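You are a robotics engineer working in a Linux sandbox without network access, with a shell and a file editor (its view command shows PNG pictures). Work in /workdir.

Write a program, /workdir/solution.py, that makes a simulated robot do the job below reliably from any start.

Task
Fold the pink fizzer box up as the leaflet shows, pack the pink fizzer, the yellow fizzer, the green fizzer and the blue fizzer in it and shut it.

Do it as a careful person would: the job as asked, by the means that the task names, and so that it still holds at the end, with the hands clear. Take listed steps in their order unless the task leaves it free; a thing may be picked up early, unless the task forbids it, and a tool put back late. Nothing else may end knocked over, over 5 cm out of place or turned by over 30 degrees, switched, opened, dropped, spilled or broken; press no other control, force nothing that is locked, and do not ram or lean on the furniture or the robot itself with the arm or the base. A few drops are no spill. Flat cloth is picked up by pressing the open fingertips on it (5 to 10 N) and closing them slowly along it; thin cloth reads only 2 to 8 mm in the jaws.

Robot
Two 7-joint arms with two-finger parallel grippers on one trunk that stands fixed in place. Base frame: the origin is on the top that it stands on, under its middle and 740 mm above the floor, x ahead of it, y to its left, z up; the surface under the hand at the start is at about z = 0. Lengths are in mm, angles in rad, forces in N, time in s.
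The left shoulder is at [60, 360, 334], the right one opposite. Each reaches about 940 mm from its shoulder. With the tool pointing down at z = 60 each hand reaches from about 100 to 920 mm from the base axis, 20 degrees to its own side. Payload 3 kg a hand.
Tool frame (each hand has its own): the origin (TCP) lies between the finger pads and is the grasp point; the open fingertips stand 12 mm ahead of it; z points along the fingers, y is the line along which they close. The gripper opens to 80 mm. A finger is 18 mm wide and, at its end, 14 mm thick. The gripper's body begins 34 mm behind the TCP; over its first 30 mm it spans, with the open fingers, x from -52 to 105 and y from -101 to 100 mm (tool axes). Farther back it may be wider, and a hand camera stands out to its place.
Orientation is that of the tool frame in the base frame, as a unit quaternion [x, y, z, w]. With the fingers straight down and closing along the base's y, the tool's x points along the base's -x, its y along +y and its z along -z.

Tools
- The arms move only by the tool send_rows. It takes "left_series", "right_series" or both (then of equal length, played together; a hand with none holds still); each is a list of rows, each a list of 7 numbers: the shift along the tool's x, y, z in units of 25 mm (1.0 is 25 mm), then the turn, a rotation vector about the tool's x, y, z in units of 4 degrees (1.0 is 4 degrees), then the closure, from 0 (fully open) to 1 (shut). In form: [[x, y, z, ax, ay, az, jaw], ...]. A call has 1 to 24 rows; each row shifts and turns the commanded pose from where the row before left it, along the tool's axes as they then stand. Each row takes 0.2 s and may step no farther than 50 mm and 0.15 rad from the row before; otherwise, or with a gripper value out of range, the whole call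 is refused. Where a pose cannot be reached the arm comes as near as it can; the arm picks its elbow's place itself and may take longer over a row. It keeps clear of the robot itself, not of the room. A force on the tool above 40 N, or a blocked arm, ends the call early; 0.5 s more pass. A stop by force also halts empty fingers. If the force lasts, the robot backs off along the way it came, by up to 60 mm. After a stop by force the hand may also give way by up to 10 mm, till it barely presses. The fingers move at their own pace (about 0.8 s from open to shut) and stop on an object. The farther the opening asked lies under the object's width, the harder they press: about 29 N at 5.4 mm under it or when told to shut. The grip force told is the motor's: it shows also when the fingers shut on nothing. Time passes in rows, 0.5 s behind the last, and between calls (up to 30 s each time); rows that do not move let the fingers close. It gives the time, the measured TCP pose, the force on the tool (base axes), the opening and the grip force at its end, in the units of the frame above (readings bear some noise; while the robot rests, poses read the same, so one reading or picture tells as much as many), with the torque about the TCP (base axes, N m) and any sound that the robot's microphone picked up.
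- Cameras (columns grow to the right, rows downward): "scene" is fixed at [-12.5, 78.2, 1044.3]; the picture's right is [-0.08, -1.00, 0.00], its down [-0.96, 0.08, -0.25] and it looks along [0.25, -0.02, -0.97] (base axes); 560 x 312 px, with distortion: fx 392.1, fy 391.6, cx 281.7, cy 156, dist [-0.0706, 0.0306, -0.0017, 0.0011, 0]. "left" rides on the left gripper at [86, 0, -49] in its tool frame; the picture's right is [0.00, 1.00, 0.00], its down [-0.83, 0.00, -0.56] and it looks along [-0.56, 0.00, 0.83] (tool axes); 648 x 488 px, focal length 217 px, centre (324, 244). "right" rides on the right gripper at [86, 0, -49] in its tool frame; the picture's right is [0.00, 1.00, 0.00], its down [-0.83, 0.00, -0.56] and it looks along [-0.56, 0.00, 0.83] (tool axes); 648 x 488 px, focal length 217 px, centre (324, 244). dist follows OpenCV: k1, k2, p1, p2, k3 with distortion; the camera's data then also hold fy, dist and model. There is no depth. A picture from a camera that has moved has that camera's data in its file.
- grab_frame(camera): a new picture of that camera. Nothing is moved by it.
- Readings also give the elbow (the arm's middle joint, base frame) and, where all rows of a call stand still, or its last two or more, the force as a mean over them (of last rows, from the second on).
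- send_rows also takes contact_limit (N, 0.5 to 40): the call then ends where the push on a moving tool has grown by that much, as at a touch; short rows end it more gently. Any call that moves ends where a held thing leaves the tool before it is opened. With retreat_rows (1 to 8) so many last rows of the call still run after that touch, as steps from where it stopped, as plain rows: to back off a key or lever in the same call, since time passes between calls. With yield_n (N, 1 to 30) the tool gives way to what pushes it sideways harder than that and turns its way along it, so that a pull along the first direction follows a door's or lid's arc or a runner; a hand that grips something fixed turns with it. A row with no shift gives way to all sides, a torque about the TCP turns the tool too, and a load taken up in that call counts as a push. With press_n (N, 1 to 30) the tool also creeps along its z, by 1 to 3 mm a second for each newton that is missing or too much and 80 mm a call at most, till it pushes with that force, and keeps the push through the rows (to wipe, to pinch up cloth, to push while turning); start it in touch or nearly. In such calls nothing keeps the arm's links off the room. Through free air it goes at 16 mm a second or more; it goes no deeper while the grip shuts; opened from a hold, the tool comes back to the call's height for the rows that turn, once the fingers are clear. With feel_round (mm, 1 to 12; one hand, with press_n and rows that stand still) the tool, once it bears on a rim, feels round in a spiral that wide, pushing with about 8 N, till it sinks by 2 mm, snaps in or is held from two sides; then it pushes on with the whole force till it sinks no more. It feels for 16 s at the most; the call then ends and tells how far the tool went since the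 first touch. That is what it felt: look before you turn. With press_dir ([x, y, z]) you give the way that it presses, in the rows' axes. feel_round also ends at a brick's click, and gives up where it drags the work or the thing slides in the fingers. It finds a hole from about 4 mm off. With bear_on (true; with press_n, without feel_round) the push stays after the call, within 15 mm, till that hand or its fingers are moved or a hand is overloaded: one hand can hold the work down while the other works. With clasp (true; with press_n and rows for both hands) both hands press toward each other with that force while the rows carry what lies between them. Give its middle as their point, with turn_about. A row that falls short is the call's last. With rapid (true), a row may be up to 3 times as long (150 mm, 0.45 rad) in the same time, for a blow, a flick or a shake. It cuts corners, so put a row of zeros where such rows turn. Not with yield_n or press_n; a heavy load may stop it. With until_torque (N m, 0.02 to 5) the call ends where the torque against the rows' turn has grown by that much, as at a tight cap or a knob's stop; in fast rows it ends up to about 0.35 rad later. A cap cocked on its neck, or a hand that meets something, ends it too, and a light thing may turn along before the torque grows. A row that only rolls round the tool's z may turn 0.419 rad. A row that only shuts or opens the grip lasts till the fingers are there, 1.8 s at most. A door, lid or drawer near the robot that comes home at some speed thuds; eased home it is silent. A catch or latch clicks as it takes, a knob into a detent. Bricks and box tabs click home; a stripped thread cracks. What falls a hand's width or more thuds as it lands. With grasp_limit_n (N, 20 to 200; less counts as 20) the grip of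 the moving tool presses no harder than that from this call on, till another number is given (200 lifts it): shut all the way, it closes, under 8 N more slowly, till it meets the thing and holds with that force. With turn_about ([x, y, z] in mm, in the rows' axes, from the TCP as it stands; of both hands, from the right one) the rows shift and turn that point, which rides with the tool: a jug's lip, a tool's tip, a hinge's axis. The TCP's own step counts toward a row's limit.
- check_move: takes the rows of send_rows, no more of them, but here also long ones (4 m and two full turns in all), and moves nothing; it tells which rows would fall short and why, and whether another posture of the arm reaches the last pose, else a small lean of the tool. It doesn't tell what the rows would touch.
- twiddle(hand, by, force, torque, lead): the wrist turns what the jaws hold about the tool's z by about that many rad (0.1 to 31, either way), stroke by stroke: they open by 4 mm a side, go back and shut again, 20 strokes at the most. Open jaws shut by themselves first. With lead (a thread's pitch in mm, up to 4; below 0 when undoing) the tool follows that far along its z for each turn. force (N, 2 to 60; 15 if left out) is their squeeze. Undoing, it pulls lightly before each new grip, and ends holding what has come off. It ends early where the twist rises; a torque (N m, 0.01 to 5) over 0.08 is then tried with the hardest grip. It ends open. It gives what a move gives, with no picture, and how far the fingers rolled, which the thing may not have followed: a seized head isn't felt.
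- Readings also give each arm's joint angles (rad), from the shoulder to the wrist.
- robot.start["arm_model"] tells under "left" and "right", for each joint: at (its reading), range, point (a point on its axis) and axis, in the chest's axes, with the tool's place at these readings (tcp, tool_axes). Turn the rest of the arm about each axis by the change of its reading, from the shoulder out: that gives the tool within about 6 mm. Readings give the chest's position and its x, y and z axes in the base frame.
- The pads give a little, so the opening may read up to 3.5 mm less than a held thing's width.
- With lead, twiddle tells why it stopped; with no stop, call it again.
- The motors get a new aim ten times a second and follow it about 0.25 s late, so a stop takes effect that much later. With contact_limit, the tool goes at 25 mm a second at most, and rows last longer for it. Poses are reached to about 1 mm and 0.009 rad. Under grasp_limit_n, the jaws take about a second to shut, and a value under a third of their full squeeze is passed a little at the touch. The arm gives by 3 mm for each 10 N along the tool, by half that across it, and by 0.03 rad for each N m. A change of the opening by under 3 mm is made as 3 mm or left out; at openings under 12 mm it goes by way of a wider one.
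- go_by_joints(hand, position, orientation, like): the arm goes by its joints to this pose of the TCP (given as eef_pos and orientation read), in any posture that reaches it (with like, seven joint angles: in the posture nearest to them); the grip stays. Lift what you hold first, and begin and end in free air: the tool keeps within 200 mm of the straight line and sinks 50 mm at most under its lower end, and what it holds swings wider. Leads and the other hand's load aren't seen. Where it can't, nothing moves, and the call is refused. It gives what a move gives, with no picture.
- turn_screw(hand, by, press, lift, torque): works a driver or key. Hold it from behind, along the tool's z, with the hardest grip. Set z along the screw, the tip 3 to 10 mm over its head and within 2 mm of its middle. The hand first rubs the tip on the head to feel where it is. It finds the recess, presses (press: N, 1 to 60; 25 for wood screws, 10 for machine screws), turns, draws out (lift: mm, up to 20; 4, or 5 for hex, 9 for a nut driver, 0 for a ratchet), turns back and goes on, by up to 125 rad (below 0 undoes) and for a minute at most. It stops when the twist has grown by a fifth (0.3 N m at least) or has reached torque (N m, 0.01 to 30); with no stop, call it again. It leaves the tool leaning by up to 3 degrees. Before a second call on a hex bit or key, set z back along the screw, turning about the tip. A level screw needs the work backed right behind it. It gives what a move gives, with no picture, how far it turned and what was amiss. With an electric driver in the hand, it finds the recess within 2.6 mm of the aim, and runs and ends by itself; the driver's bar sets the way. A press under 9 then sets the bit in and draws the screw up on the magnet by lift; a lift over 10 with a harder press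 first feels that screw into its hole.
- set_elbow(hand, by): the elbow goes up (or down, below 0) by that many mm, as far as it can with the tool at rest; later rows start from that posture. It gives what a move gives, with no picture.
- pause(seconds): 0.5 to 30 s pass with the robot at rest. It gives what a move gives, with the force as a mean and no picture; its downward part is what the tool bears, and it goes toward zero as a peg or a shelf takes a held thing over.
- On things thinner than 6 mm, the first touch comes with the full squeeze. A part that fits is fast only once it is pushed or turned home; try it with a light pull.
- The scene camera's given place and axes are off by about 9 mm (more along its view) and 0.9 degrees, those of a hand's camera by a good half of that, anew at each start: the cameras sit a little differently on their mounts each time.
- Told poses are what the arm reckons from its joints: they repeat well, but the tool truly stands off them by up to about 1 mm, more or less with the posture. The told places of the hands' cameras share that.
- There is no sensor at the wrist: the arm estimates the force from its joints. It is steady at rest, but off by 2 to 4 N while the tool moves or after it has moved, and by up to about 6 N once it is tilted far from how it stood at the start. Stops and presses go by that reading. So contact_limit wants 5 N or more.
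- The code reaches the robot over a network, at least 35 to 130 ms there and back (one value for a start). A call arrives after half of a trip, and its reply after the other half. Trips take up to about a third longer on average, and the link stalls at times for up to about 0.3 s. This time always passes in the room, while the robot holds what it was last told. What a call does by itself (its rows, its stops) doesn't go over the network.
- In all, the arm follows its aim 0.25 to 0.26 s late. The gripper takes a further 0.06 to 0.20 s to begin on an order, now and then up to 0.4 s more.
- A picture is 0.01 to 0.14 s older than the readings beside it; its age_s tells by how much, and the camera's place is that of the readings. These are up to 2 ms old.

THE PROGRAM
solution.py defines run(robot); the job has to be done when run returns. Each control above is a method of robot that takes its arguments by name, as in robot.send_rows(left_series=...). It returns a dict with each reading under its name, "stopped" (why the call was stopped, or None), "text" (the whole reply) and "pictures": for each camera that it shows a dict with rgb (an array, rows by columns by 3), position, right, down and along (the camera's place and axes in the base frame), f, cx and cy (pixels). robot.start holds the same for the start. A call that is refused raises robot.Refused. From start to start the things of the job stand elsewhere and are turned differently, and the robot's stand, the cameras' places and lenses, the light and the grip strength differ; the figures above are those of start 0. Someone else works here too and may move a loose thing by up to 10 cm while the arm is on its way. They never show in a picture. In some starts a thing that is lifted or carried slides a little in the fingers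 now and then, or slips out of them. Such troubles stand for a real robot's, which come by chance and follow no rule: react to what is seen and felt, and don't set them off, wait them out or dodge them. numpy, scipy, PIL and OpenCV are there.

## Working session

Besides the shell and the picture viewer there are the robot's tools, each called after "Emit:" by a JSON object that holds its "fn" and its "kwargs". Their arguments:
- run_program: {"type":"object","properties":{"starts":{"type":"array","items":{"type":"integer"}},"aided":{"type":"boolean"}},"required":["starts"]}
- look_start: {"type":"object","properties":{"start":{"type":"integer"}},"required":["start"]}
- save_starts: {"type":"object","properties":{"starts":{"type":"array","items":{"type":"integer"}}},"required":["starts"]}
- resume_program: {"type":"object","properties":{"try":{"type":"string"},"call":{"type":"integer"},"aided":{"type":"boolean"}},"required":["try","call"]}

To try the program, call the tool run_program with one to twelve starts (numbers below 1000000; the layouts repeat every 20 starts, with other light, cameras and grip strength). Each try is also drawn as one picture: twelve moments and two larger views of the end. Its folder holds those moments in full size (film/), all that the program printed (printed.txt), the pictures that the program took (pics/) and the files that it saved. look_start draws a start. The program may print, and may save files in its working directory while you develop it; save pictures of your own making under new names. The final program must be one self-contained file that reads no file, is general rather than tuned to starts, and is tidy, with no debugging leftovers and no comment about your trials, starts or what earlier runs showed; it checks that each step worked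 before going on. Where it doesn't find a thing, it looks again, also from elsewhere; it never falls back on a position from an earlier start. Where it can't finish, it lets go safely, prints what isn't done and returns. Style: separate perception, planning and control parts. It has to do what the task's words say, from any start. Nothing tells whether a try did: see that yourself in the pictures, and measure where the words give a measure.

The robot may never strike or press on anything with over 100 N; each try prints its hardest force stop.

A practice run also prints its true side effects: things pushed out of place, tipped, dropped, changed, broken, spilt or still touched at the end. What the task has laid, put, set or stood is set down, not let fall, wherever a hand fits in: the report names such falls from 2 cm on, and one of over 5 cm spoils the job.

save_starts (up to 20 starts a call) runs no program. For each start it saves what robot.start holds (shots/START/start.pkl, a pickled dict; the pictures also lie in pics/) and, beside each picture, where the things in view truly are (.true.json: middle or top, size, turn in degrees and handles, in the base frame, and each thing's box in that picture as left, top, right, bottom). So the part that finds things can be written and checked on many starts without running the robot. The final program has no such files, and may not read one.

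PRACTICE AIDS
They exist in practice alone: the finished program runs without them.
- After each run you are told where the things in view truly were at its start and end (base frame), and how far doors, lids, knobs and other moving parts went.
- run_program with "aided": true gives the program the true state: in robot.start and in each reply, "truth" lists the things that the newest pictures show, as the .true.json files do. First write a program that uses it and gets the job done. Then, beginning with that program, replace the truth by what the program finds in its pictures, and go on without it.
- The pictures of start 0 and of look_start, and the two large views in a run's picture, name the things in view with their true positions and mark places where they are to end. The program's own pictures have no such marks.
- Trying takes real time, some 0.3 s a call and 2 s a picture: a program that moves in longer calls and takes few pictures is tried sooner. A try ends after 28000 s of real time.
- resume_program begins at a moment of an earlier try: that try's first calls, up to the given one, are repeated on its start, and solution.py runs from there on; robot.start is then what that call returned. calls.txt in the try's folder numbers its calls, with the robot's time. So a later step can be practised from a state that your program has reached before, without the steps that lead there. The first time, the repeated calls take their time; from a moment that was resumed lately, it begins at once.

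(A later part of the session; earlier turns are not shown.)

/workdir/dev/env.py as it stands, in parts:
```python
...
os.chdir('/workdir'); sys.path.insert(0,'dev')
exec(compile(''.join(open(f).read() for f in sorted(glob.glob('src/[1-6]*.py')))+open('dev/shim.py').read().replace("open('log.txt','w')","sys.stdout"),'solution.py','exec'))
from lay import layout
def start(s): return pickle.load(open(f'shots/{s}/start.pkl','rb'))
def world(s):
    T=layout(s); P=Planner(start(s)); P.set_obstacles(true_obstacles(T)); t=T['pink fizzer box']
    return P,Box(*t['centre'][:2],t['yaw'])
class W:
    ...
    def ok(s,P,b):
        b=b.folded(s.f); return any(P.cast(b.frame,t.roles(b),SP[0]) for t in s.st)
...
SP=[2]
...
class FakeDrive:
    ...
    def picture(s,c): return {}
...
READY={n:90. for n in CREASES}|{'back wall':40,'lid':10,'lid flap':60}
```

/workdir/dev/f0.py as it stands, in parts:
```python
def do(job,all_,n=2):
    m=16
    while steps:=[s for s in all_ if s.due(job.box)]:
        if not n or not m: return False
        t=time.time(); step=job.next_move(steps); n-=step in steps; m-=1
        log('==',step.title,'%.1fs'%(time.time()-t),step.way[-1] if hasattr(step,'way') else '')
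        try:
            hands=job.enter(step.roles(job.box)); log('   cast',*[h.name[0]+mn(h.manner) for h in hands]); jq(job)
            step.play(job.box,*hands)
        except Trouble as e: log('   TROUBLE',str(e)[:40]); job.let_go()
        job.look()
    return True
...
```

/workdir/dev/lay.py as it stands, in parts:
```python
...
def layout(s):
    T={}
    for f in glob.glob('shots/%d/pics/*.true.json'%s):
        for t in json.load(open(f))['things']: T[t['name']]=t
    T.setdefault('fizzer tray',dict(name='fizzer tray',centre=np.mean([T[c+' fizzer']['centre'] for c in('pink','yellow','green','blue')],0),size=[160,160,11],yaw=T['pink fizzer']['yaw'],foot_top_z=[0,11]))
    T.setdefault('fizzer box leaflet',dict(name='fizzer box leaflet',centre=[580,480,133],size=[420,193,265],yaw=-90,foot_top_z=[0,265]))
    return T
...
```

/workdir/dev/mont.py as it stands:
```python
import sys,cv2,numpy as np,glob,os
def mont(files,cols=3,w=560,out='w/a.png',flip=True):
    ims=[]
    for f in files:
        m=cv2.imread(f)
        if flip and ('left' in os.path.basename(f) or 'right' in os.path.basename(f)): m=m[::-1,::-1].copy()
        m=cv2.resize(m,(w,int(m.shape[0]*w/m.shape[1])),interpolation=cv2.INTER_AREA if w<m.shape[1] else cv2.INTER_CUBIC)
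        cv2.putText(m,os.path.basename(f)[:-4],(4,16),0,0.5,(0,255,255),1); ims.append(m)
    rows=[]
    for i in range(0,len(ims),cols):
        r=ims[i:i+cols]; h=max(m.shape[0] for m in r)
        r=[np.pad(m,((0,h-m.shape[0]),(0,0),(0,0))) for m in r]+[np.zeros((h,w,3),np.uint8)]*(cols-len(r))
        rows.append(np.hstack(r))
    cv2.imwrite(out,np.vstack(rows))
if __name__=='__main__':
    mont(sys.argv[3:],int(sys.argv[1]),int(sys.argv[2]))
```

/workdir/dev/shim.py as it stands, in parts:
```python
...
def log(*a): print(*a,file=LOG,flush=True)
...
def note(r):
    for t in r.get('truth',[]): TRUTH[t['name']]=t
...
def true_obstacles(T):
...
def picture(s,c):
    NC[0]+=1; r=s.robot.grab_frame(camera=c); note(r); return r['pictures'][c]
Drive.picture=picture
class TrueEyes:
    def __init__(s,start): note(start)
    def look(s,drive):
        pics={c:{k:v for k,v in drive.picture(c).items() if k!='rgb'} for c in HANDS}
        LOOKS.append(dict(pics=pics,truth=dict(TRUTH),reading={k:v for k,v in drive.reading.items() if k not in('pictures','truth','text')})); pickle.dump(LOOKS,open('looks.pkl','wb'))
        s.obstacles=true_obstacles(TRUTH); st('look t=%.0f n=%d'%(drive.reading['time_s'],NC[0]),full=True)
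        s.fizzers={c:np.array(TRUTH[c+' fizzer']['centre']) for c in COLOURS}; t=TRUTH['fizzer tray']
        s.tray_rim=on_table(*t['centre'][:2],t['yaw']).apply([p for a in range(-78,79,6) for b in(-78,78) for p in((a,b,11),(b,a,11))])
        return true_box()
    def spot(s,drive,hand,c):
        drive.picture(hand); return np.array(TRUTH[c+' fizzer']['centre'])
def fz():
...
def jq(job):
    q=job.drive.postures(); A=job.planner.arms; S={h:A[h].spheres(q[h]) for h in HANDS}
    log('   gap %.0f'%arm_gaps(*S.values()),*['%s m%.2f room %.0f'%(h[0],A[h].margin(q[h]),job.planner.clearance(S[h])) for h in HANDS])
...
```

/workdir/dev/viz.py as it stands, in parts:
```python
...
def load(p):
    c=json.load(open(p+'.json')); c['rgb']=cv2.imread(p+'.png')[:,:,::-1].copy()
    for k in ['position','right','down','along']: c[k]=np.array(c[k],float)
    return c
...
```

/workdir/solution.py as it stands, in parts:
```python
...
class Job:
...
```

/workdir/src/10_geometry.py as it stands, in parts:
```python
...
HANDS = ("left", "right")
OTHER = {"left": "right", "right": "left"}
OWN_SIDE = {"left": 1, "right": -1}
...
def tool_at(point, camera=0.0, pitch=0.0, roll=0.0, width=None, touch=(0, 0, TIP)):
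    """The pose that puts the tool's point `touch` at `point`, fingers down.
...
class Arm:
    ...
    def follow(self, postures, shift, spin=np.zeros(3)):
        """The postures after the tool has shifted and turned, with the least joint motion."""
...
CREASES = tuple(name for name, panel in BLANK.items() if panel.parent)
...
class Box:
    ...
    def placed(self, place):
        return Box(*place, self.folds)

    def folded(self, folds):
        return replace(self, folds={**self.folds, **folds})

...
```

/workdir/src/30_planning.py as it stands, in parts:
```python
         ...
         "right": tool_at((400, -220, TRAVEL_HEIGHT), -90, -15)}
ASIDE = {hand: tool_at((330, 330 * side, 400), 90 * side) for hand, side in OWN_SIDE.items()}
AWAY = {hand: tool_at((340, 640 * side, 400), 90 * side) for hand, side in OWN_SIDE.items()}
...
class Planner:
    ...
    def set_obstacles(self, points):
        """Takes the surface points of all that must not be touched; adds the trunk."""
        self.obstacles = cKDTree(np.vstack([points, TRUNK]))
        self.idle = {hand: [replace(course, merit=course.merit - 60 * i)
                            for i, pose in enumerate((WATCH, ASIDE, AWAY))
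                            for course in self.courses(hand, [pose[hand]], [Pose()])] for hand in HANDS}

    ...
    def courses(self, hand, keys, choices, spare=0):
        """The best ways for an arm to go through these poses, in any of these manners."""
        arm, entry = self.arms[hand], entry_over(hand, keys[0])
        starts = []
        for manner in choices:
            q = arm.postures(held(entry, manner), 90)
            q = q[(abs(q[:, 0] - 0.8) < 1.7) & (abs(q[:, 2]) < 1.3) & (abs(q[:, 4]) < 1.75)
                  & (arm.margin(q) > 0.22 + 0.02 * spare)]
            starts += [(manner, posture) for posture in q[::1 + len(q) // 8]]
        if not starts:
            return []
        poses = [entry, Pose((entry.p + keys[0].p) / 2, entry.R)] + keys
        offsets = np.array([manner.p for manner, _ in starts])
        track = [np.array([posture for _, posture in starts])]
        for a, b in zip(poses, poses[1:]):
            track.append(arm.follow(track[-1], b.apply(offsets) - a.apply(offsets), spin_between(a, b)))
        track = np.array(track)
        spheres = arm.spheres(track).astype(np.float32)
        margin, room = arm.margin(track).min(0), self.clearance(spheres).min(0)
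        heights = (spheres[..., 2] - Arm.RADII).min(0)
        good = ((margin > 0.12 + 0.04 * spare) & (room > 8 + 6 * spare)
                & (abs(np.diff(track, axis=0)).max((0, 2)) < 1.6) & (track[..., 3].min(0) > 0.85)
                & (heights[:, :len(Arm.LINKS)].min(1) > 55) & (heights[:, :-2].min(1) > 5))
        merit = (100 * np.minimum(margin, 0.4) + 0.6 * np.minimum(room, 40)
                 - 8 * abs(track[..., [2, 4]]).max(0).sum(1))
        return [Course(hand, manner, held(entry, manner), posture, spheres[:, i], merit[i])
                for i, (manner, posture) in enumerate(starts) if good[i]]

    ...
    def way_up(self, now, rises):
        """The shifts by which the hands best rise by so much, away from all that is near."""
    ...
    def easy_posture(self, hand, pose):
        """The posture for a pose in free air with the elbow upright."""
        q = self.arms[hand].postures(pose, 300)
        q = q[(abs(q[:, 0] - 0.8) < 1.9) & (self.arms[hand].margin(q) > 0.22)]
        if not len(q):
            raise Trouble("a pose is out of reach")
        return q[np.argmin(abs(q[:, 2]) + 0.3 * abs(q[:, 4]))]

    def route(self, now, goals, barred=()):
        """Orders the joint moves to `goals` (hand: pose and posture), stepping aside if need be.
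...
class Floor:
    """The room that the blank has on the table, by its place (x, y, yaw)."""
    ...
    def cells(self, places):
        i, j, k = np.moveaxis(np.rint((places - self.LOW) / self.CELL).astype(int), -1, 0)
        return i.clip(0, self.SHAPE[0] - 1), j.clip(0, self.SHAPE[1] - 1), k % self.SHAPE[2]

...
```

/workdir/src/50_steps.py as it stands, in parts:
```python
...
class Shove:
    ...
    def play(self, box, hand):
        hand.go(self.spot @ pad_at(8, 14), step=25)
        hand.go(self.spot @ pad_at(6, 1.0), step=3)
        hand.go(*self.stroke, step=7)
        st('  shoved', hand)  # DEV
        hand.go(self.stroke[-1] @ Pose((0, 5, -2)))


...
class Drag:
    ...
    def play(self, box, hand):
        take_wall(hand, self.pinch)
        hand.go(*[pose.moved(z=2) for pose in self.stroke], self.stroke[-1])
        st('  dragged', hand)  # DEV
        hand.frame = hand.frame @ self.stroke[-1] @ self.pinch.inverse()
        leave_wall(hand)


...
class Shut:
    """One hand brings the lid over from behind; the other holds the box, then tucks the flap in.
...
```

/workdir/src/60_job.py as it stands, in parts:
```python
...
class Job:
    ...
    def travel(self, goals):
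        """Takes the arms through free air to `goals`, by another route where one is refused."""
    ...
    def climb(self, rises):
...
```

```bash
cd /workdir && sed -i 's/margin > 0.12 + 0.04 \* spare/margin > 0.12 + 0.07 * spare/' src/30_planning.py && cat > dev/maps.py <<'E'
from env import *
F=FOLDING; S80={'left side':80,'right side':80}; E={n:87 for n in CREASES if 'ear' in n}; LAT={n:90 for n in CREASES if 'lid' not in n and n!='back wall'}
def by(n): return [s for S in F for s in S if getattr(s,'name','')==n]
Q={}
for w in HANDS:
    o=OTHER[w]
    Q[w[0]+'s0']=W(by(w+' side')); Q[w[0]+'s22']=W(by(w+' side'),{o+' side':22}); Q[w[0]+'s80']=W(by(w+' side'),{o+' side':80,w+' side':22})
    Q[w[0]+'w0']=W(by(w+' lid wing'),LAT); Q[w[0]+'w92']=W(by(w+' lid wing'),LAT|{o+' lid wing':92,w+' lid wing':22})
    for e in('front','back'): Q[w[0]+e[0]+'e']=W(by(f'{w} {e} ear'),S80)
Q['fw']=W(F[2],S80|E); Q['roll']=W(F[3],S80|E|{'front wall':31}); Q['flap']=W(by('lid flap'),LAT); Q['bw']=W(F[5],READY|{'back wall':0,'lid':0}); Q['shut']=W([Shut(w) for w in HANDS],READY)
G=list(itertools.product(range(270,421,25),range(-240,61,30),range(140,221,10)))
R={}
for s in eval(sys.argv[1]):
    P,b=world(s); R={}
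    for k,w in Q.items():
        FL=Floor(P.obstacles.data,b.folded(w.f))
        R[k]=np.array([FL.room[FL.cells(np.array(g))]>=22 and (SP.__setitem__(0,.6) or w.ok(P,b.placed(g))) and 1+(SP.__setitem__(0,1.5) or w.ok(P,b.placed(g))) for g in G],int).reshape(7,11,9)
    pickle.dump(R,open('w/map%d.pkl'%s,'wb'))
E
cd dev; (nohup python3 maps.py "[7,9,6,4,0,14]" > ../w/maps.log 2>&1 &) ; sleep 5; cat ../w/maps.log; cd ..; ls runs | tail -50 | tr '\n' ' '; python3 - <<'E'
import pickle,glob
n=0
for f in sorted(glob.glob('/workdir/runs/*/looks.pkl')): n+=len(pickle.load(open(f,'rb')))
print(n)
E
```

```text
055_start13 056_start13 057_start13 058_start13 059_start13 060_start13 061_start13 062_start13 063_start13 064_start13 065_start13 066_start13 067_start13 068_start13 069_start13 070_start13 071_start13 072_start13 073_start13 074_start13 075_start13 076_start13 077_start13 078_start13 079_start13 080_start13 081_start13 082_start13 082_start7 083_start13 083_start7 084_start7 085_start7 086_start7 087_start13 088_start13 089_start13 090_start13 090_start7 091_start13 092_start13 093_start13 094_start13 095_start13 096_start13 097_start7 098_start7 099_start13 100_start13 101_start13 294
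```

```bash
cd /workdir && python3 dev/mont.py 4 400 $(for i in $(seq 0 19); do ls shots/$i/pics/*scene.png; done)
```

```text
(no output)
```

View /workdir/w/a.png

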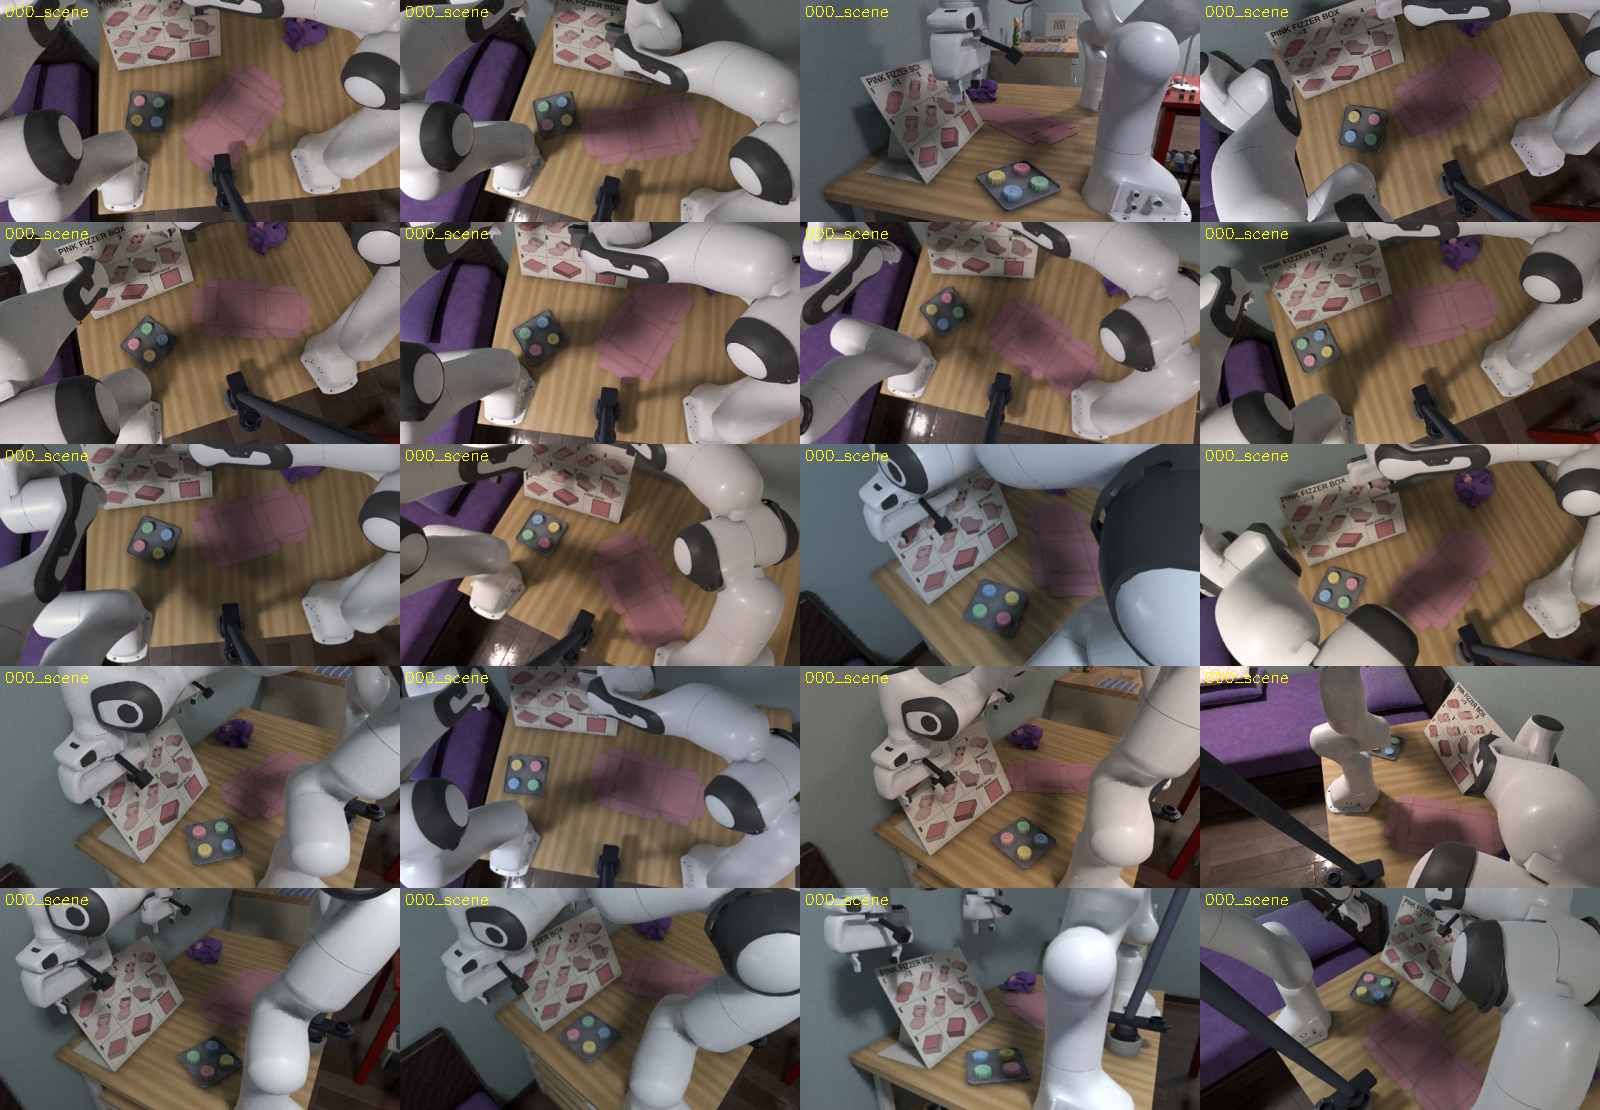

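```bash
cd /workdir && python3 - <<'E'
import pickle,numpy as np
for s in range(20):
    S=pickle.load(open(f'shots/{s}/start.pkl','rb')); print(s,np.round(S['pictures']['scene']['position']).astype(int),[round(S['pictures'][c]['f']) for c in('left','right')],end=' | ')
E
sleep 420; ls -la w/map*; cat w/maps.log
```

```text
0 [ -12   78 1044] [217, 217] | 1 [  18   19 1067] [217, 217] | 2 [175 930 392] [217, 217] | 3 [  43  176 1038] [217, 217] | 4 [-76 139 985] [217, 217] | 5 [  26   19 1022] [217, 217] | 6 [  25   -2 1086] [217, 217] | 7 [  13   92 1063] [217, 217] | 8 [  24   95 1005] [217, 217] | 9 [ -23  -94 1041] [217, 217] | 10 [ 46 548 757] [217, 217] | 11 [ -14  263 1008] [217, 217] | 12 [ 35 782 725] [217, 217] | 13 [  51   50 1070] [217, 217] | 14 [ 40 786 653] [217, 217] | 15 [  56 -229  880] [217, 217] | 16 [ -5 761 700] [217, 217] | 17 [-36 682 822] [217, 217] | 18 [-64 852 426] [217, 217] | 19 [ -86 -307  824] [217, 217] | -rw-r--r-- 1 agent agent 106291 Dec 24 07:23 w/map7.pkl
-rw-r--r-- 1 agent agent 106291 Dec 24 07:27 w/map9.pkl
-rw-r--r-- 1 agent agent      0 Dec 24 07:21 w/maps.log
```

```bash
cd /workdir && python3 - <<'E'
s=open('src/30_planning.py').read()
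s=s.replace('''ASIDE = {''','''SURVEY = [{hand: tool_at((x, y * side - 20, 340), camera * side, -18) for hand, side in OWN_SIDE.items()}
          for x, y, camera in ((400, 230, 180), (380, 190, 90), (410, 200, 10))]
ASIDE = {''',1)
open('src/30_planning.py','w').write(s)
s=open('dev/shim.py').read()
s=s.replace('''note(r); return r['pictures'][c]''','''note(r); p=r['pictures'][c]
    pickle.dump(dict(hand=c,tag=TAG[0],pic={k:(cv2.imencode('.png',v)[1] if k=='rgb' else v) for k,v in p.items()},truth=dict(TRUTH),seen=[t['name'] for t in r.get('truth',[])],
        reading={k:v for k,v in s.reading.items() if k not in('pictures','truth','text','arm_model')}),SHOTS); SHOTS.flush()
    return p
TAG=['']; SHOTS=open('shots.pkl','wb')''')
s=s.replace("    def look(s,drive):\n","    def look(s,drive):\n        TAG[0]='look'\n").replace("        drive.picture(hand); return","        TAG[0]='spot '+c; drive.picture(hand); return")
open('dev/shim.py','w').write(s)
s=open('dev/f0.py').read()
s=s.replace('''jq(job)
            step.play(job.box,*hands)
        except Trouble as e: log('   TROUBLE',str(e)[:40])''','''jq(job)
            TAG[0]='hover '+step.title; [job.drive.picture(h.name) for h in hands]
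            step.play(job.box,*hands)
        except Trouble as e: log('   TROUBLE',str(e)[:40])''')
s+='''def survey(job):
    job.planner.set_obstacles(np.array([(x,y,265) for x in range(520,641,20) for y in range(-80,720,20)]+[(730,y,z) for y in range(-700,700,25) for z in range(0,600,25)],float))
    job.climb({h:max(0,340-job.drive.aims[h].p[2]) for h in HANDS}); TAG[0]='survey'
    for P in SURVEY:
        job.travel({h:(P[h],job.planner.easy_posture(h,P[h])) for h in HANDS}); jq(job)
        for h in HANDS: job.drive.picture(h)
    job.planner.set_obstacles(true_obstacles(TRUTH))
'''
open('dev/f0.py','w').write(s)
E
cat > dev/f2.py <<'E'
def run(robot):
    job=Job(robot); survey(job); job.look()
E
cat > dev/t.py <<'E'
from env import *
for s in range(20):
    P,b=world(s); S=start(s); now={h:np.array(S[h+'_joint angles']) for h in HANDS}; o=[]
    P.set_obstacles(np.array([(x,y,265) for x in range(520,641,20) for y in range(-80,720,20)]+[(730,y,z) for y in range(-700,700,25) for z in range(0,600,25)],float))
    sh=P.way_up(now,{h:max(0,340-S[h+'_eef_pos'][2]) for h in HANDS}); now={h:P.arms[h].follow(now[h][None],sh[h])[0] for h in HANDS}
    for V in SURVEY:
        g={h:(V[h],P.easy_posture(h,V[h])) for h in HANDS}; m,gap=P.route(now,g); o.append('%d/%.0f'%(len(m),gap)); now={h:g[h][1] for h in HANDS}
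    print(s,[np.round(S[h+'_eef_pos']).astype(int).tolist() for h in HANDS],layout(s)['fizzer box leaflet']['centre'][:2],[sh[h].round().astype(int).tolist() for h in HANDS],*o)
E
cd dev; python3 t.py
```

```text
0 [[476, 474, 324], [518, 45, 339]] [563.0, 171.0] [[0, 0, 16], [0, 0, 1]] 2/75 2/130 2/136
1 [[458, 472, 322], [484, 38, 239]] [572.0, 153.0] [[0, 0, 18], [-35, 0, 101]] 2/89 2/130 2/136
2 [[371, 447, 266], [556, 62, 297]] [592.0, 205.0] [[0, 0, 74], [0, 0, 43]] 2/76 2/130 2/136
3 [[393, 492, 272], [544, -17, 271]] [591.0, 219.0] [[0, 0, 68], [0, 0, 69]] 2/73 2/130 2/136
4 [[399, 392, 236], [514, 22, 297]] [571.0, 227.0] [[0, 0, 104], [0, 0, 43]] 2/74 2/130 2/136
5 [[457, 438, 314], [482, 62, 237]] [570.0, 179.0] [[0, 0, 26], [-25, 25, 103]] 2/89 2/130 2/136
6 [[336, 479, 273], [557, 49, 300]] [547.0, 188.0] [[0, 0, 67], [0, 0, 40]] 2/75 2/130 2/136
7 [[480, 470, 295], [556, -62, 321]] [572.0, 154.0] [[0, 0, 45], [0, 0, 19]] 2/74 2/130 2/136
8 [[344, 408, 315], [522, 39, 260]] [579.0, 228.0] [[0, 0, 25], [-80, 0, 80]] 2/97 2/130 2/136
9 [[392, 411, 252], [613, 59, 305]] [534.0, 269.0] [[0, 0, 88], [0, 0, 35]] 2/63 2/130 2/136
10 [[477, 345, 329], [515, -70, 338]] [604.0, 176.0] [[0, 0, 11], [0, 0, 2]] 2/73 2/130 2/136
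11 [[389, 548, 276], [554, 84, 326]] [623.0, 221.0] [[0, 0, 64], [0, 0, 14]] 2/76 2/130 2/136
12 [[436, 518, 337], [593, 48, 305]] [560.0, 285.0] [[0, 0, 3], [0, 0, 35]] 2/77 2/130 2/136
13 [[437, 538, 267], [550, 73, 241]] [599.0, 249.0] [[0, 0, 73], [0, 35, 99]] 2/76 2/130 2/136
14 [[485, 466, 262], [628, -39, 276]] [573.0, 259.0] [[0, 0, 78], [0, 0, 64]] 2/52 2/130 2/136
15 [[69, 780, 310], [480, 74, 260]] [580, 480] [[0, 0, 30], [0, 0, 80]] 2/81 2/130 2/136
16 [[475, 459, 344], [577, -14, 320]] [604.0, 203.0] [[0, 0, 0], [0, 0, 20]] 2/74 2/130 2/136
17 [[441, 488, 344], [629, 20, 309]] [575.0, 168.0] [[0, 0, 0], [0, 0, 31]] 2/48 2/130 2/136
18 [[498, 447, 299], [514, -18, 339]] [550.0, 192.0] [[0, 0, 41], [0, 0, 1]] 2/73 2/130 2/136
19 [[362, 467, 250], [549, 111, 284]] [572.0, 251.0] [[0, 0, 90], [0, 0, 56]] 2/77 2/130 2/136
```

```bash
cd /workdir && sed -i "s/job.climb({h:max(0,340-job.drive.aims\[h\].p\[2\]) for h in HANDS})/job.drive.move({h:[job.drive.aims[h].raised_to(350)] for h in HANDS})/" dev/f0.py && sh dev/mk f2
```

```text
(no output)
```

Emit:
{"fn": "run_program", "kwargs": {"starts": [20,21,25,29,34,35], "aided": true}}

```text
start 20: the program ran to its end; ended at 21 s after 17 calls; force stops 0; side effects: none; picture: runs/102_start20/film.png
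truly, at the start (base frame, mm): pink fizzer box middle [265.0, -109.0, 2.0], turned 48.0 degrees; pink fizzer middle [311.0, 288.0, 13.0], turned 170.0 degrees; pink fizzer box inside top [264.0, -108.0, 3.0], turned 48.0 degrees; yellow fizzer middle [236.0, 302.0, 13.0], turned 170.0 degrees; green fizzer middle [298.0, 214.0, 13.0], turned 170.0 degrees; blue fizzer middle [223.0, 227.0, 13.0], turned 170.0 degrees; fizzer box leaflet middle [563.0, 171.0, 133.0], turned -86.0 degrees; pink fizzer box right front ear middle [407.0, -98.0, 2.0], turned to -0.0 degrees (shut 90.0, open 0.0); pink fizzer box right side middle [334.0, -32.0, 2.0], turned to 0.0 degrees (shut 90.0, open 0.0); fizzer tray middle [267.0, 258.0, 6.0], turned 170.0 degrees; pink fizzer box wall top middle [355.0, -190.0, 2.0], turned to -0.0 degrees (shut 90.0, open 0.0); pink fizzer box front wall middle [336.0, -173.0, 2.0], turned to -0.0 degrees (shut 90.0, open 0.0); pink fizzer box inner wall middle [373.0, -206.0, 2.0], turned to 0.0 degrees (shut 90.0, open 0.0)
truly, at the end (base frame, mm): pink fizzer box middle [265.0, -109.0, 2.0], turned 48.0 degrees; pink fizzer middle [311.0, 288.0, 13.0], turned 170.0 degrees; pink fizzer box inside top [264.0, -108.0, 3.0], turned 48.0 degrees; yellow fizzer middle [236.0, 302.0, 13.0], turned 170.0 degrees; green fizzer middle [298.0, 214.0, 13.0], turned 170.0 degrees; blue fizzer middle [223.0, 227.0, 13.0], turned 170.0 degrees; pink fizzer box inner wall middle [373.0, -206.0, 2.0], turned to 0.0 degrees (shut 90.0, open 0.0); pink fizzer box wall top middle [355.0, -190.0, 2.0], turned to -0.0 degrees (shut 90.0, open 0.0); pink fizzer box front wall middle [336.0, -173.0, 2.0], turned to -0.0 degrees (shut 90.0, open 0.0); fizzer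 box leaflet middle [563.0, 171.0, 133.0], turned -86.0 degrees; pink fizzer box right front ear middle [407.0, -98.0, 2.0], turned to -0.0 degrees (shut 90.0, open 0.0); pink fizzer box right back ear middle [263.0, 31.0, 2.0], turned to 0.0 degrees (shut 90.0, open 0.0); pink fizzer box left front ear middle [269.0, -251.0, 2.0], turned to -0.0 degrees (shut 90.0, open 0.0); fizzer tray middle [267.0, 258.0, 6.0], turned 170.0 degrees; pink fizzer box right side middle [334.0, -32.0, 2.0], turned to 0.0 degrees (shut 90.0, open 0.0); pink fizzer box right lid wing middle [187.0, 87.0, 2.0], turned to 0.0 degrees (shut 90.0, open 0.0)
truly, parts that move: pink fizzer box right front ear turns from 90 (shut) to 0 (open) degrees: -0 at the start, -0 to -0 on the way, -0 at the end; pink fizzer box right side turns from 90 (shut) to 0 (open) degrees: 0 at the start, 0 to 0 on the way, 0 at the end; pink fizzer box wall top turns from 90 (shut) to 0 (open) degrees: -0 at the start, -0 to -0 on the way, -0 at the end; pink fizzer box front wall turns from 90 (shut) to 0 (open) degrees: -0 at the start, -0 to -0 on the way, -0 at the end; pink fizzer box inner wall turns from 90 (shut) to 0 (open) degrees: 0 at the start, 0 to 0 on the way, 0 at the end; pink fizzer box left front ear turns from 90 (shut) to 0 (open) degrees: -0 at the start, -0 to -0 on the way, -0 at the end; pink fizzer box left side turns from 90 (shut) to 0 (open) degrees: 0 at the start, 0 to 0 on the way, 0 at the end; pink fizzer box right back ear turns from 90 (shut) to 0 (open) degrees: 0 at the start, 0 to 0 on the way, 0 at the end

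start 21: the program ran to its end; ended at 23 s after 17 calls; force stops 0; side effects: none; picture: runs/102_start21/film.png
truly, at the start (base frame, mm): pink fizzer box middle [313.0, -117.0, 2.0], turned 25.0 degrees; pink fizzer middle [204.0, 296.0, 13.0], turned -60.0 degrees; pink fizzer box inside top [313.0, -116.0, 3.0], turned 25.0 degrees; yellow fizzer middle [242.0, 231.0, 13.0], turned -60.0 degrees; green fizzer middle [269.0, 335.0, 13.0], turned -60.0 degrees; blue fizzer middle [308.0, 269.0, 13.0], turned -60.0 degrees; fizzer box leaflet middle [572.0, 153.0, 133.0], turned -87.0 degrees; pink fizzer box right side middle [407.0, -73.0, 2.0], turned to 0.0 degrees (shut 90.0, open 0.0); pink fizzer box right back ear middle [366.0, 13.0, 2.0], turned to 0.0 degrees (shut 90.0, open 0.0); pink fizzer box right front ear middle [448.0, -161.0, 2.0], turned to -0.0 degrees (shut 90.0, open 0.0); pink fizzer box right lid wing middle [316.0, 94.0, 2.0], turned to 0.0 degrees (shut 90.0, open 0.0); pink fizzer box back wall middle [272.0, -31.0, 2.0], turned to -0.0 degrees (shut 90.0, open 0.0); fizzer tray middle [256.0, 283.0, 6.0], turned -60.0 degrees; pink fizzer box lid middle [233.0, 51.0, 2.0], turned to 0.0 degrees (shut 90.0, open 0.0); pink fizzer box front wall middle [355.0, -204.0, 2.0], turned to -0.0 degrees (shut 90.0, open 0.0); pink fizzer box wall top middle [365.0, -226.0, 2.0], turned to -0.0 degrees (shut 90.0, open 0.0)
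truly, at the end (base frame, mm): pink fizzer box middle [313.0, -117.0, 2.0], turned 25.0 degrees; pink fizzer middle [204.0, 296.0, 13.0], turned -60.0 degrees; pink fizzer box inside top [313.0, -116.0, 3.0], turned 25.0 degrees; yellow fizzer middle [242.0, 231.0, 13.0], turned -60.0 degrees; green fizzer middle [269.0, 335.0, 13.0], turned -60.0 degrees; blue fizzer middle [308.0, 269.0, 13.0], turned -60.0 degrees; pink fizzer box wall top middle [365.0, -226.0, 2.0], turned to -0.0 degrees (shut 90.0, open 0.0); pink fizzer box inner wall middle [376.0, -248.0, 2.0], turned to 0.0 degrees (shut 90.0, open 0.0); pink fizzer box front wall middle [355.0, -204.0, 2.0], turned to -0.0 degrees (shut 90.0, open 0.0); pink fizzer box right lid wing middle [316.0, 94.0, 2.0], turned to 0.0 degrees (shut 90.0, open 0.0); pink fizzer box right front ear middle [448.0, -161.0, 2.0], turned to -0.0 degrees (shut 90.0, open 0.0); fizzer box leaflet middle [572.0, 153.0, 133.0], turned -87.0 degrees; pink fizzer box right back ear middle [366.0, 13.0, 2.0], turned to 0.0 degrees (shut 90.0, open 0.0); pink fizzer box lid middle [233.0, 51.0, 2.0], turned to 0.0 degrees (shut 90.0, open 0.0); pink fizzer box left front ear middle [262.0, -250.0, 2.0], turned to -0.0 degrees (shut 90.0, open 0.0); pink fizzer box right side middle [407.0, -73.0, 2.0], turned to 0.0 degrees (shut 90.0, open 0.0)
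truly, parts that move: pink fizzer box right side turns from 90 (shut) to 0 (open) degrees: 0 at the start, 0 to 0 on the way, 0 at the end; pink fizzer box right back ear turns from 90 (shut) to 0 (open) degrees: 0 at the start, 0 to 0 on the way, 0 at the end; pink fizzer box right front ear turns from 90 (shut) to 0 (open) degrees: -0 at the start, -0 to -0 on the way, -0 at the end; pink fizzer box right lid wing turns from 90 (shut) to 0 (open) degrees: 0 at the start, 0 to 0 on the way, 0 at the end; pink fizzer box back wall turns from 90 (shut) to 0 (open) degrees: -0 at the start, -0 to -0 on the way, -0 at the end; pink fizzer box lid turns from 90 (shut) to 0 (open) degrees: 0 at the start, 0 to 0 on the way, 0 at the end; pink fizzer box front wall turns from 90 (shut) to 0 (open) degrees: -0 at the start, -0 to -0 on the way, -0 at the end; pink fizzer box wall top turns from 90 (shut) to 0 (open) degrees: -0 at the start, -0 to -0 on the way, -0 at the end

start 25: the program ran to its end; ended at 21 s after 17 calls; force stops 0; side effects: none; picture: runs/102_start25/film.png
truly, at the start (base frame, mm): pink fizzer box middle [275.0, -85.0, 2.0], turned -117.0 degrees; pink fizzer middle [184.0, 283.0, 13.0], turned -51.0 degrees; pink fizzer box inside top [277.0, -86.0, 3.0], turned -117.0 degrees; yellow fizzer middle [233.0, 225.0, 13.0], turned -51.0 degrees; green fizzer middle [243.0, 332.0, 13.0], turned -51.0 degrees; blue fizzer middle [291.0, 273.0, 13.0], turned -51.0 degrees; fizzer box leaflet middle [570.0, 179.0, 133.0], turned -92.0 degrees; pink fizzer box left lid wing middle [486.0, -87.0, 2.0], turned to 0.0 degrees (shut 90.0, open 0.0); pink fizzer box left back ear middle [407.0, -36.0, 2.0], turned to 0.0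 degrees (shut 90.0, open 0.0); pink fizzer box left side middle [322.0, 7.0, 2.0], turned to 0.0 degrees (shut 90.0, open 0.0); pink fizzer box lid middle [441.0, -169.0, 2.0], turned to 0.0 degrees (shut 90.0, open 0.0); pink fizzer box back wall middle [361.0, -128.0, 2.0], turned to -0.0 degrees (shut 90.0, open 0.0); pink fizzer box lid flap middle [518.0, -208.0, 2.0], turned to 0.0 degrees (shut 90.0, open 0.0); fizzer tray middle [238.0, 278.0, 6.0], turned -51.0 degrees; pink fizzer box left front ear middle [235.0, 51.0, 2.0], turned to -0.0 degrees (shut 90.0, open 0.0); pink fizzer box right lid wing middle [401.0, -253.0, 2.0], turned to 0.0 degrees (shut 90.0, open 0.0)
truly, at the end (base frame, mm): pink fizzer box middle [275.0, -85.0, 2.0], turned -117.0 degrees; pink fizzer middle [184.0, 283.0, 13.0], turned -51.0 degrees; pink fizzer box inside top [277.0, -86.0, 3.0], turned -117.0 degrees; yellow fizzer middle [233.0, 225.0, 13.0], turned -51.0 degrees; green fizzer middle [243.0, 332.0, 13.0], turned -51.0 degrees; blue fizzer middle [291.0, 273.0, 13.0], turned -51.0 degrees; pink fizzer box right lid wing middle [401.0, -253.0, 2.0], turned to 0.0 degrees (shut 90.0, open 0.0); pink fizzer box lid middle [441.0, -169.0, 2.0], turned to 0.0 degrees (shut 90.0, open 0.0); pink fizzer box right back ear middle [313.0, -220.0, 2.0], turned to 0.0 degrees (shut 90.0, open 0.0); pink fizzer box back wall middle [361.0, -128.0, 2.0], turned to -0.0 degrees (shut 90.0, open 0.0); fizzer box leaflet middle [570.0, 179.0, 133.0], turned -92.0 degrees; pink fizzer box lid flap middle [518.0, -208.0, 2.0], turned to 0.0 degrees (shut 90.0, open 0.0); pink fizzer box left side middle [322.0, 7.0, 2.0], turned to 0.0 degrees (shut 90.0, open 0.0); pink fizzer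 box left front ear middle [235.0, 51.0, 2.0], turned to -0.0 degrees (shut 90.0, open 0.0); pink fizzer box left lid wing middle [486.0, -87.0, 2.0], turned to 0.0 degrees (shut 90.0, open 0.0); pink fizzer box left back ear middle [407.0, -36.0, 2.0], turned to 0.0 degrees (shut 90.0, open 0.0)
truly, parts that move: pink fizzer box left lid wing turns from 90 (shut) to 0 (open) degrees: 0 at the start, 0 to 0 on the way, 0 at the end; pink fizzer box left back ear turns from 90 (shut) to 0 (open) degrees: 0 at the start, 0 to 0 on the way, 0 at the end; pink fizzer box left side turns from 90 (shut) to 0 (open) degrees: 0 at the start, 0 to 0 on the way, 0 at the end; pink fizzer box lid turns from 90 (shut) to 0 (open) degrees: 0 at the start, 0 to 0 on the way, 0 at the end; pink fizzer box back wall turns from 90 (shut) to 0 (open) degrees: -0 at the start, -0 to -0 on the way, -0 at the end; pink fizzer box lid flap turns from 90 (shut) to 0 (open) degrees: 0 at the start, 0 to 0 on the way, 0 at the end; pink fizzer box left front ear turns from 90 (shut) to 0 (open) degrees: -0 at the start, -0 to -0 on the way, -0 at the end; pink fizzer box right lid wing turns from 90 (shut) to 0 (open) degrees: 0 at the start, 0 to 0 on the way, 0 at the end

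start 29: the program ran to its end; ended at 22 s after 17 calls; force stops 0; side effects: none; picture: runs/102_start29/film.png
truly, at the start (base frame, mm): pink fizzer box middle [286.0, -79.0, 2.0], turned 140.0 degrees; pink fizzer middle [256.0, 281.0, 13.0], turned -2.0 degrees; pink fizzer box inside top [285.0, -80.0, 3.0], turned 140.0 degrees; yellow fizzer middle [332.0, 278.0, 13.0], turned -2.0 degrees; green fizzer middle [259.0, 357.0, 13.0], turned -2.0 degrees; blue fizzer middle [335.0, 354.0, 13.0], turned -2.0 degrees; fizzer box leaflet middle [534.0, 269.0, 133.0], turned -84.0 degrees; fizzer tray middle [296.0, 318.0, 6.0], turned -2.0 degrees; pink fizzer box inner wall middle [380.0, 33.0, 2.0], turned to 0.0 degrees (shut 90.0, open 0.0); pink fizzer box left front ear middle [428.0, -70.0, 2.0], turned to -0.0 degrees (shut 90.0, open 0.0); pink fizzer box wall top middle [364.0, 14.0, 2.0], turned to -0.0 degrees (shut 90.0, open 0.0); pink fizzer box front wall middle [348.0, -5.0, 2.0], turned to -0.0 degrees (shut 90.0, open 0.0)
truly, at the end (base frame, mm): pink fizzer box middle [286.0, -79.0, 2.0], turned 140.0 degrees; pink fizzer middle [256.0, 281.0, 13.0], turned -2.0 degrees; pink fizzer box inside top [285.0, -80.0, 3.0], turned 140.0 degrees; yellow fizzer middle [332.0, 278.0, 13.0], turned -2.0 degrees; green fizzer middle [259.0, 357.0, 13.0], turned -2.0 degrees; blue fizzer middle [335.0, 354.0, 13.0], turned -2.0 degrees; pink fizzer box left side middle [365.0, -145.0, 2.0], turned to 0.0 degrees (shut 90.0, open 0.0); pink fizzer box left back ear middle [304.0, -218.0, 2.0], turned to 0.0 degrees (shut 90.0, open 0.0); pink fizzer box inner wall middle [380.0, 33.0, 2.0], turned to 0.0 degrees (shut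 90.0, open 0.0); pink fizzer box right front ear middle [271.0, 63.0, 2.0], turned to -0.0 degrees (shut 90.0, open 0.0); pink fizzer box wall top middle [364.0, 14.0, 2.0], turned to -0.0 degrees (shut 90.0, open 0.0); fizzer box leaflet middle [534.0, 269.0, 133.0], turned -84.0 degrees; pink fizzer box front wall middle [348.0, -5.0, 2.0], turned to -0.0 degrees (shut 90.0, open 0.0); pink fizzer box left front ear middle [428.0, -70.0, 2.0], turned to -0.0 degrees (shut 90.0, open 0.0); pink fizzer box left lid wing middle [236.0, -283.0, 2.0], turned to 0.0 degrees (shut 90.0, open 0.0); pink fizzer box back wall middle [225.0, -152.0, 2.0], turned to -0.0 degrees (shut 90.0, open 0.0)
truly, parts that move: pink fizzer box inner wall turns from 90 (shut) to 0 (open) degrees: 0 at the start, 0 to 0 on the way, 0 at the end; pink fizzer box left front ear turns from 90 (shut) to 0 (open) degrees: -0 at the start, -0 to -0 on the way, -0 at the end; pink fizzer box wall top turns from 90 (shut) to 0 (open) degrees: -0 at the start, -0 to -0 on the way, -0 at the end; pink fizzer box front wall turns from 90 (shut) to 0 (open) degrees: -0 at the start, -0 to -0 on the way, -0 at the end; pink fizzer box left back ear turns from 90 (shut) to 0 (open) degrees: 0 at the start, 0 to 0 on the way, 0 at the end; pink fizzer box left side turns from 90 (shut) to 0 (open) degrees: 0 at the start, 0 to 0 on the way, 0 at the end; pink fizzer box left lid wing turns from 90 (shut) to 0 (open) degrees: 0 at the start, 0 to 0 on the way, 0 at the end; pink fizzer box back wall turns from 90 (shut) to 0 (open) degrees: -0 at the start, -0 to -0 on the way, -0 at the end

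start 34: the program ran to its end; ended at 23 s after 17 calls; force stops 0; side effects: none; picture: runs/102_start34/film.png
truly, at the start (base frame, mm): pink fizzer box middle [400.0, -108.0, 2.0], turned 119.0 degrees; pink fizzer middle [334.0, 297.0, 13.0], turned 165.0 degrees; pink fizzer box inside top [398.0, -108.0, 3.0], turned 119.0 degrees; yellow fizzer middle [261.0, 316.0, 13.0], turned 165.0 degrees; green fizzer middle [315.0, 224.0, 13.0], turned 165.0 degrees; blue fizzer middle [242.0, 243.0, 13.0], turned 165.0 degrees; fizzer box leaflet middle [573.0, 259.0, 133.0], turned -95.0 degrees; pink fizzer box inner wall middle [527.0, -37.0, 2.0], turned to 0.0 degrees (shut 90.0, open 0.0); pink fizzer box wall top middle [505.0, -49.0, 2.0], turned to -0.0 degrees (shut 90.0, open 0.0); pink fizzer box front wall middle [484.0, -61.0, 2.0], turned to -0.0 degrees (shut 90.0, open 0.0); pink fizzer box left front ear middle [535.0, -150.0, 2.0], turned to -0.0 degrees (shut 90.0, open 0.0); pink fizzer box right front ear middle [436.0, 30.0, 2.0], turned to -0.0 degrees (shut 90.0, open 0.0); pink fizzer box left side middle [450.0, -198.0, 2.0], turned to 0.0 degrees (shut 90.0, open 0.0); pink fizzer box right side middle [350.0, -17.0, 2.0], turned to 0.0 degrees (shut 90.0, open 0.0); fizzer tray middle [288.0, 270.0, 6.0], turned 165.0 degrees; pink fizzer box back wall middle [316.0, -154.0, 2.0], turned to -0.0 degrees (shut 90.0, open 0.0)
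truly, at the end (base frame, mm): pink fizzer box middle [400.0, -108.0, 2.0], turned 119.0 degrees; pink fizzer middle [334.0, 297.0, 13.0], turned 165.0 degrees; pink fizzer box inside top [398.0, -108.0, 3.0], turned 119.0 degrees; yellow fizzer middle [261.0, 316.0, 13.0], turned 165.0 degrees; green fizzer middle [315.0, 224.0, 13.0], turned 165.0 degrees; blue fizzer middle [242.0, 243.0, 13.0], turned 165.0 degrees; pink fizzer box left back ear middle [366.0, -244.0, 2.0], turned to 0.0 degrees (shut 90.0, open 0.0); pink fizzer box left side middle [450.0, -198.0, 2.0], turned to 0.0 degrees (shut 90.0, open 0.0); pink fizzer box back wall middle [316.0, -154.0, 2.0], turned to -0.0 degrees (shut 90.0, open 0.0); pink fizzer box right front ear middle [436.0, 30.0, 2.0], turned to -0.0 degrees (shut 90.0, open 0.0); pink fizzer box left lid wing middle [280.0, -281.0, 2.0], turned to 0.0 degrees (shut 90.0, open 0.0); pink fizzer box right side middle [350.0, -17.0, 2.0], turned to 0.0 degrees (shut 90.0, open 0.0); pink fizzer box left front ear middle [535.0, -150.0, 2.0], turned to -0.0 degrees (shut 90.0, open 0.0); fizzer tray middle [288.0, 270.0, 6.0], turned 165.0 degrees; pink fizzer box lid middle [237.0, -198.0, 2.0], turned to 0.0 degrees (shut 90.0, open 0.0); fizzer box leaflet middle [573.0, 259.0, 133.0], turned -95.0 degrees
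truly, parts that move: pink fizzer box inner wall turns from 90 (shut) to 0 (open) degrees: 0 at the start, 0 to 0 on the way, 0 at the end; pink fizzer box wall top turns from 90 (shut) to 0 (open) degrees: -0 at the start, -0 to -0 on the way, -0 at the end; pink fizzer box front wall turns from 90 (shut) to 0 (open) degrees: -0 at the start, -0 to -0 on the way, -0 at the end; pink fizzer box left front ear turns from 90 (shut) to 0 (open) degrees: -0 at the start, -0 to -0 on the way, -0 at the end; pink fizzer box right front ear turns from 90 (shut) to 0 (open) degrees: -0 at the start, -0 to -0 on the way, -0 at the end; pink fizzer box left side turns from 90 (shut) to 0 (open) degrees: 0 at the start, 0 to 0 on the way, 0 at the end; pink fizzer box right side turns from 90 (shut) to 0 (open) degrees: 0 at the start, 0 to 0 on the way, 0 at the end; pink fizzer box back wall turns from 90 (shut) to 0 (open) degrees: -0 at the start, -0 to -0 on the way, -0 at the end

start 35: the program ran to its end; ended at 26 s after 17 calls; force stops 0; side effects: none; picture: runs/102_start35/film.png
truly, at the start (base frame, mm): pink fizzer box middle [282.0, 145.0, 2.0], turned -114.0 degrees; pink fizzer middle [206.0, 662.0, 13.0], turned -125.0 degrees; pink fizzer box inside top [284.0, 144.0, 3.0], turned -114.0 degrees; yellow fizzer middle [162.0, 600.0, 13.0], turned -125.0 degrees; green fizzer middle [268.0, 618.0, 13.0], turned -125.0 degrees; blue fizzer middle [224.0, 556.0, 13.0], turned -125.0 degrees; pink fizzer box lid flap middle [531.0, 34.0, 3.0], turned to 0.0 degrees (shut 90.0, open 0.0); pink fizzer box left lid wing middle [493.0, 153.0, 2.0], turned to -0.0 degrees (shut 90.0, open 0.0); pink fizzer box lid middle [452.0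, 69.0, 2.0], turned to 0.3 degrees (shut 90.0, open 0.0); purple t-shirt middle [576.0, -122.0, 31.0], its own corners (two of the hem, then the upper outer ends) [[544.0, -133.0, 9.0], [570.0, -140.0, 1.0], [634.0, -208.0, 1.0], [549.0, -22.0, 1.0]], the middle of its top edge [620.0, -105.0, 2.0], 21% lying open; pink fizzer box left back ear middle [411.0, 200.0, 2.0], turned to 0.0 degrees (shut 90.0, open 0.0); pink fizzer box right lid wing middle [417.0, -17.0, 2.0], turned to -0.0 degrees (shut 90.0, open 0.0); pink fizzer box back wall middle [370.0, 106.0, 2.0], turned to 0.2 degrees (shut 90.0, open 0.0); fizzer tray middle [215.0, 609.0, 6.0], turned -125.0 degrees; pink fizzer box right back ear middle [327.0, 12.0, 2.0], turned to 0.0 degrees (shut 90.0, open 0.0); pink fizzer box left side middle [325.0, 239.0, 2.0], turned to 0.0 degrees (shut 90.0, open 0.0)
truly, at the end (base frame, mm): pink fizzer box middle [282.0, 145.0, 2.0], turned -114.0 degrees; pink fizzer box inside top [284.0, 144.0, 3.0], turned -114.0 degrees; green fizzer middle [268.0, 618.0, 13.0], turned -125.0 degrees; blue fizzer middle [224.0, 556.0, 13.0], turned -125.0 degrees; pink fizzer box back wall middle [370.0, 106.0, 2.0], turned to 0.2 degrees (shut 90.0, open 0.0); pink fizzer box left back ear middle [411.0, 200.0, 2.0], turned to 0.0 degrees (shut 90.0, open 0.0); pink fizzer box left side middle [325.0, 239.0, 2.0], turned to 0.0 degrees (shut 90.0, open 0.0); pink fizzer box lid middle [452.0, 69.0, 2.0], turned to 0.3 degrees (shut 90.0, open 0.0); pink fizzer box right back ear middle [327.0, 12.0, 2.0], turned to 0.0 degrees (shut 90.0, open 0.0); pink fizzer box right side middle [240.0, 51.0, 2.0], turned to -0.0 degrees (shut 90.0, open 0.0); pink fizzer box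 left lid wing middle [493.0, 153.0, 2.0], turned to -0.0 degrees (shut 90.0, open 0.0); pink fizzer box right lid wing middle [417.0, -17.0, 2.0], turned to -0.0 degrees (shut 90.0, open 0.0); purple t-shirt middle [576.0, -122.0, 31.0], its own corners (two of the hem, then the upper outer ends) [[544.0, -133.0, 9.0], [570.0, -140.0, 1.0], [634.0, -208.0, 1.0], [549.0, -22.0, 1.0]], the middle of its top edge [620.0, -105.0, 2.0], 21% lying open; pink fizzer box front wall middle [195.0, 184.0, 2.0], turned to 0.0 degrees (shut 90.0, open 0.0); pink fizzer box wall top middle [172.0, 194.0, 2.0], turned to 0.0 degrees (shut 90.0, open 0.0); pink fizzer box left front ear middle [235.0, 279.0, 2.0], turned to -0.0 degrees (shut 90.0, open 0.0)
truly, parts that move: pink fizzer box lid flap turns from 90 (shut) to 0 (open) degrees: 0 at the start, 0 to 0 on the way, 0 at the end; pink fizzer box left lid wing turns from 90 (shut) to 0 (open) degrees: -0 at the start, -0 to -0 on the way, -0 at the end; pink fizzer box lid turns from 90 (shut) to 0 (open) degrees: 0.3 at the start, 0.3 to 0.3 on the way, 0.3 at the end; pink fizzer box left back ear turns from 90 (shut) to 0 (open) degrees: 0 at the start, 0 to 0 on the way, 0 at the end; pink fizzer box right lid wing turns from 90 (shut) to 0 (open) degrees: -0 at the start, -0 to -0 on the way, -0 at the end; pink fizzer box back wall turns from 90 (shut) to 0 (open) degrees: 0.2 at the start, 0.2 to 0.2 on the way, 0.2 at the end; pink fizzer box right back ear turns from 90 (shut) to 0 (open) degrees: 0 at the start, 0 to 0 on the way, 0 at the end; pink fizzer box left side turns from 90 (shut) to 0 (open) degrees: 0 at the start, 0 to 0 on the way, 0 at the end
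```

```bash
cd /workdir && sh dev/lgs; python3 dev/mont.py 4 420 $(ls runs/102_start35/pics/*.png | grep -v "/000") $(ls runs/102_start21/pics/*.png| grep -v "/000"); ls w/map*
```

```text
#### runs/102_start20
look t=21 n=17 box=265,-109,2/48/0
#### runs/102_start21
look t=22 n=17 box=313,-117,2/25/0
#### runs/102_start25
look t=21 n=17 box=275,-85,2/-117/0
#### runs/102_start29
look t=22 n=17 box=286,-79,2/140/0
#### runs/102_start34
look t=23 n=17 box=400,-108,2/119/0
#### runs/102_start35
look t=25 n=17 box=282,145,2/-114/0
w/map6.pkl
w/map7.pkl
w/map9.pkl
w/maps.log
```

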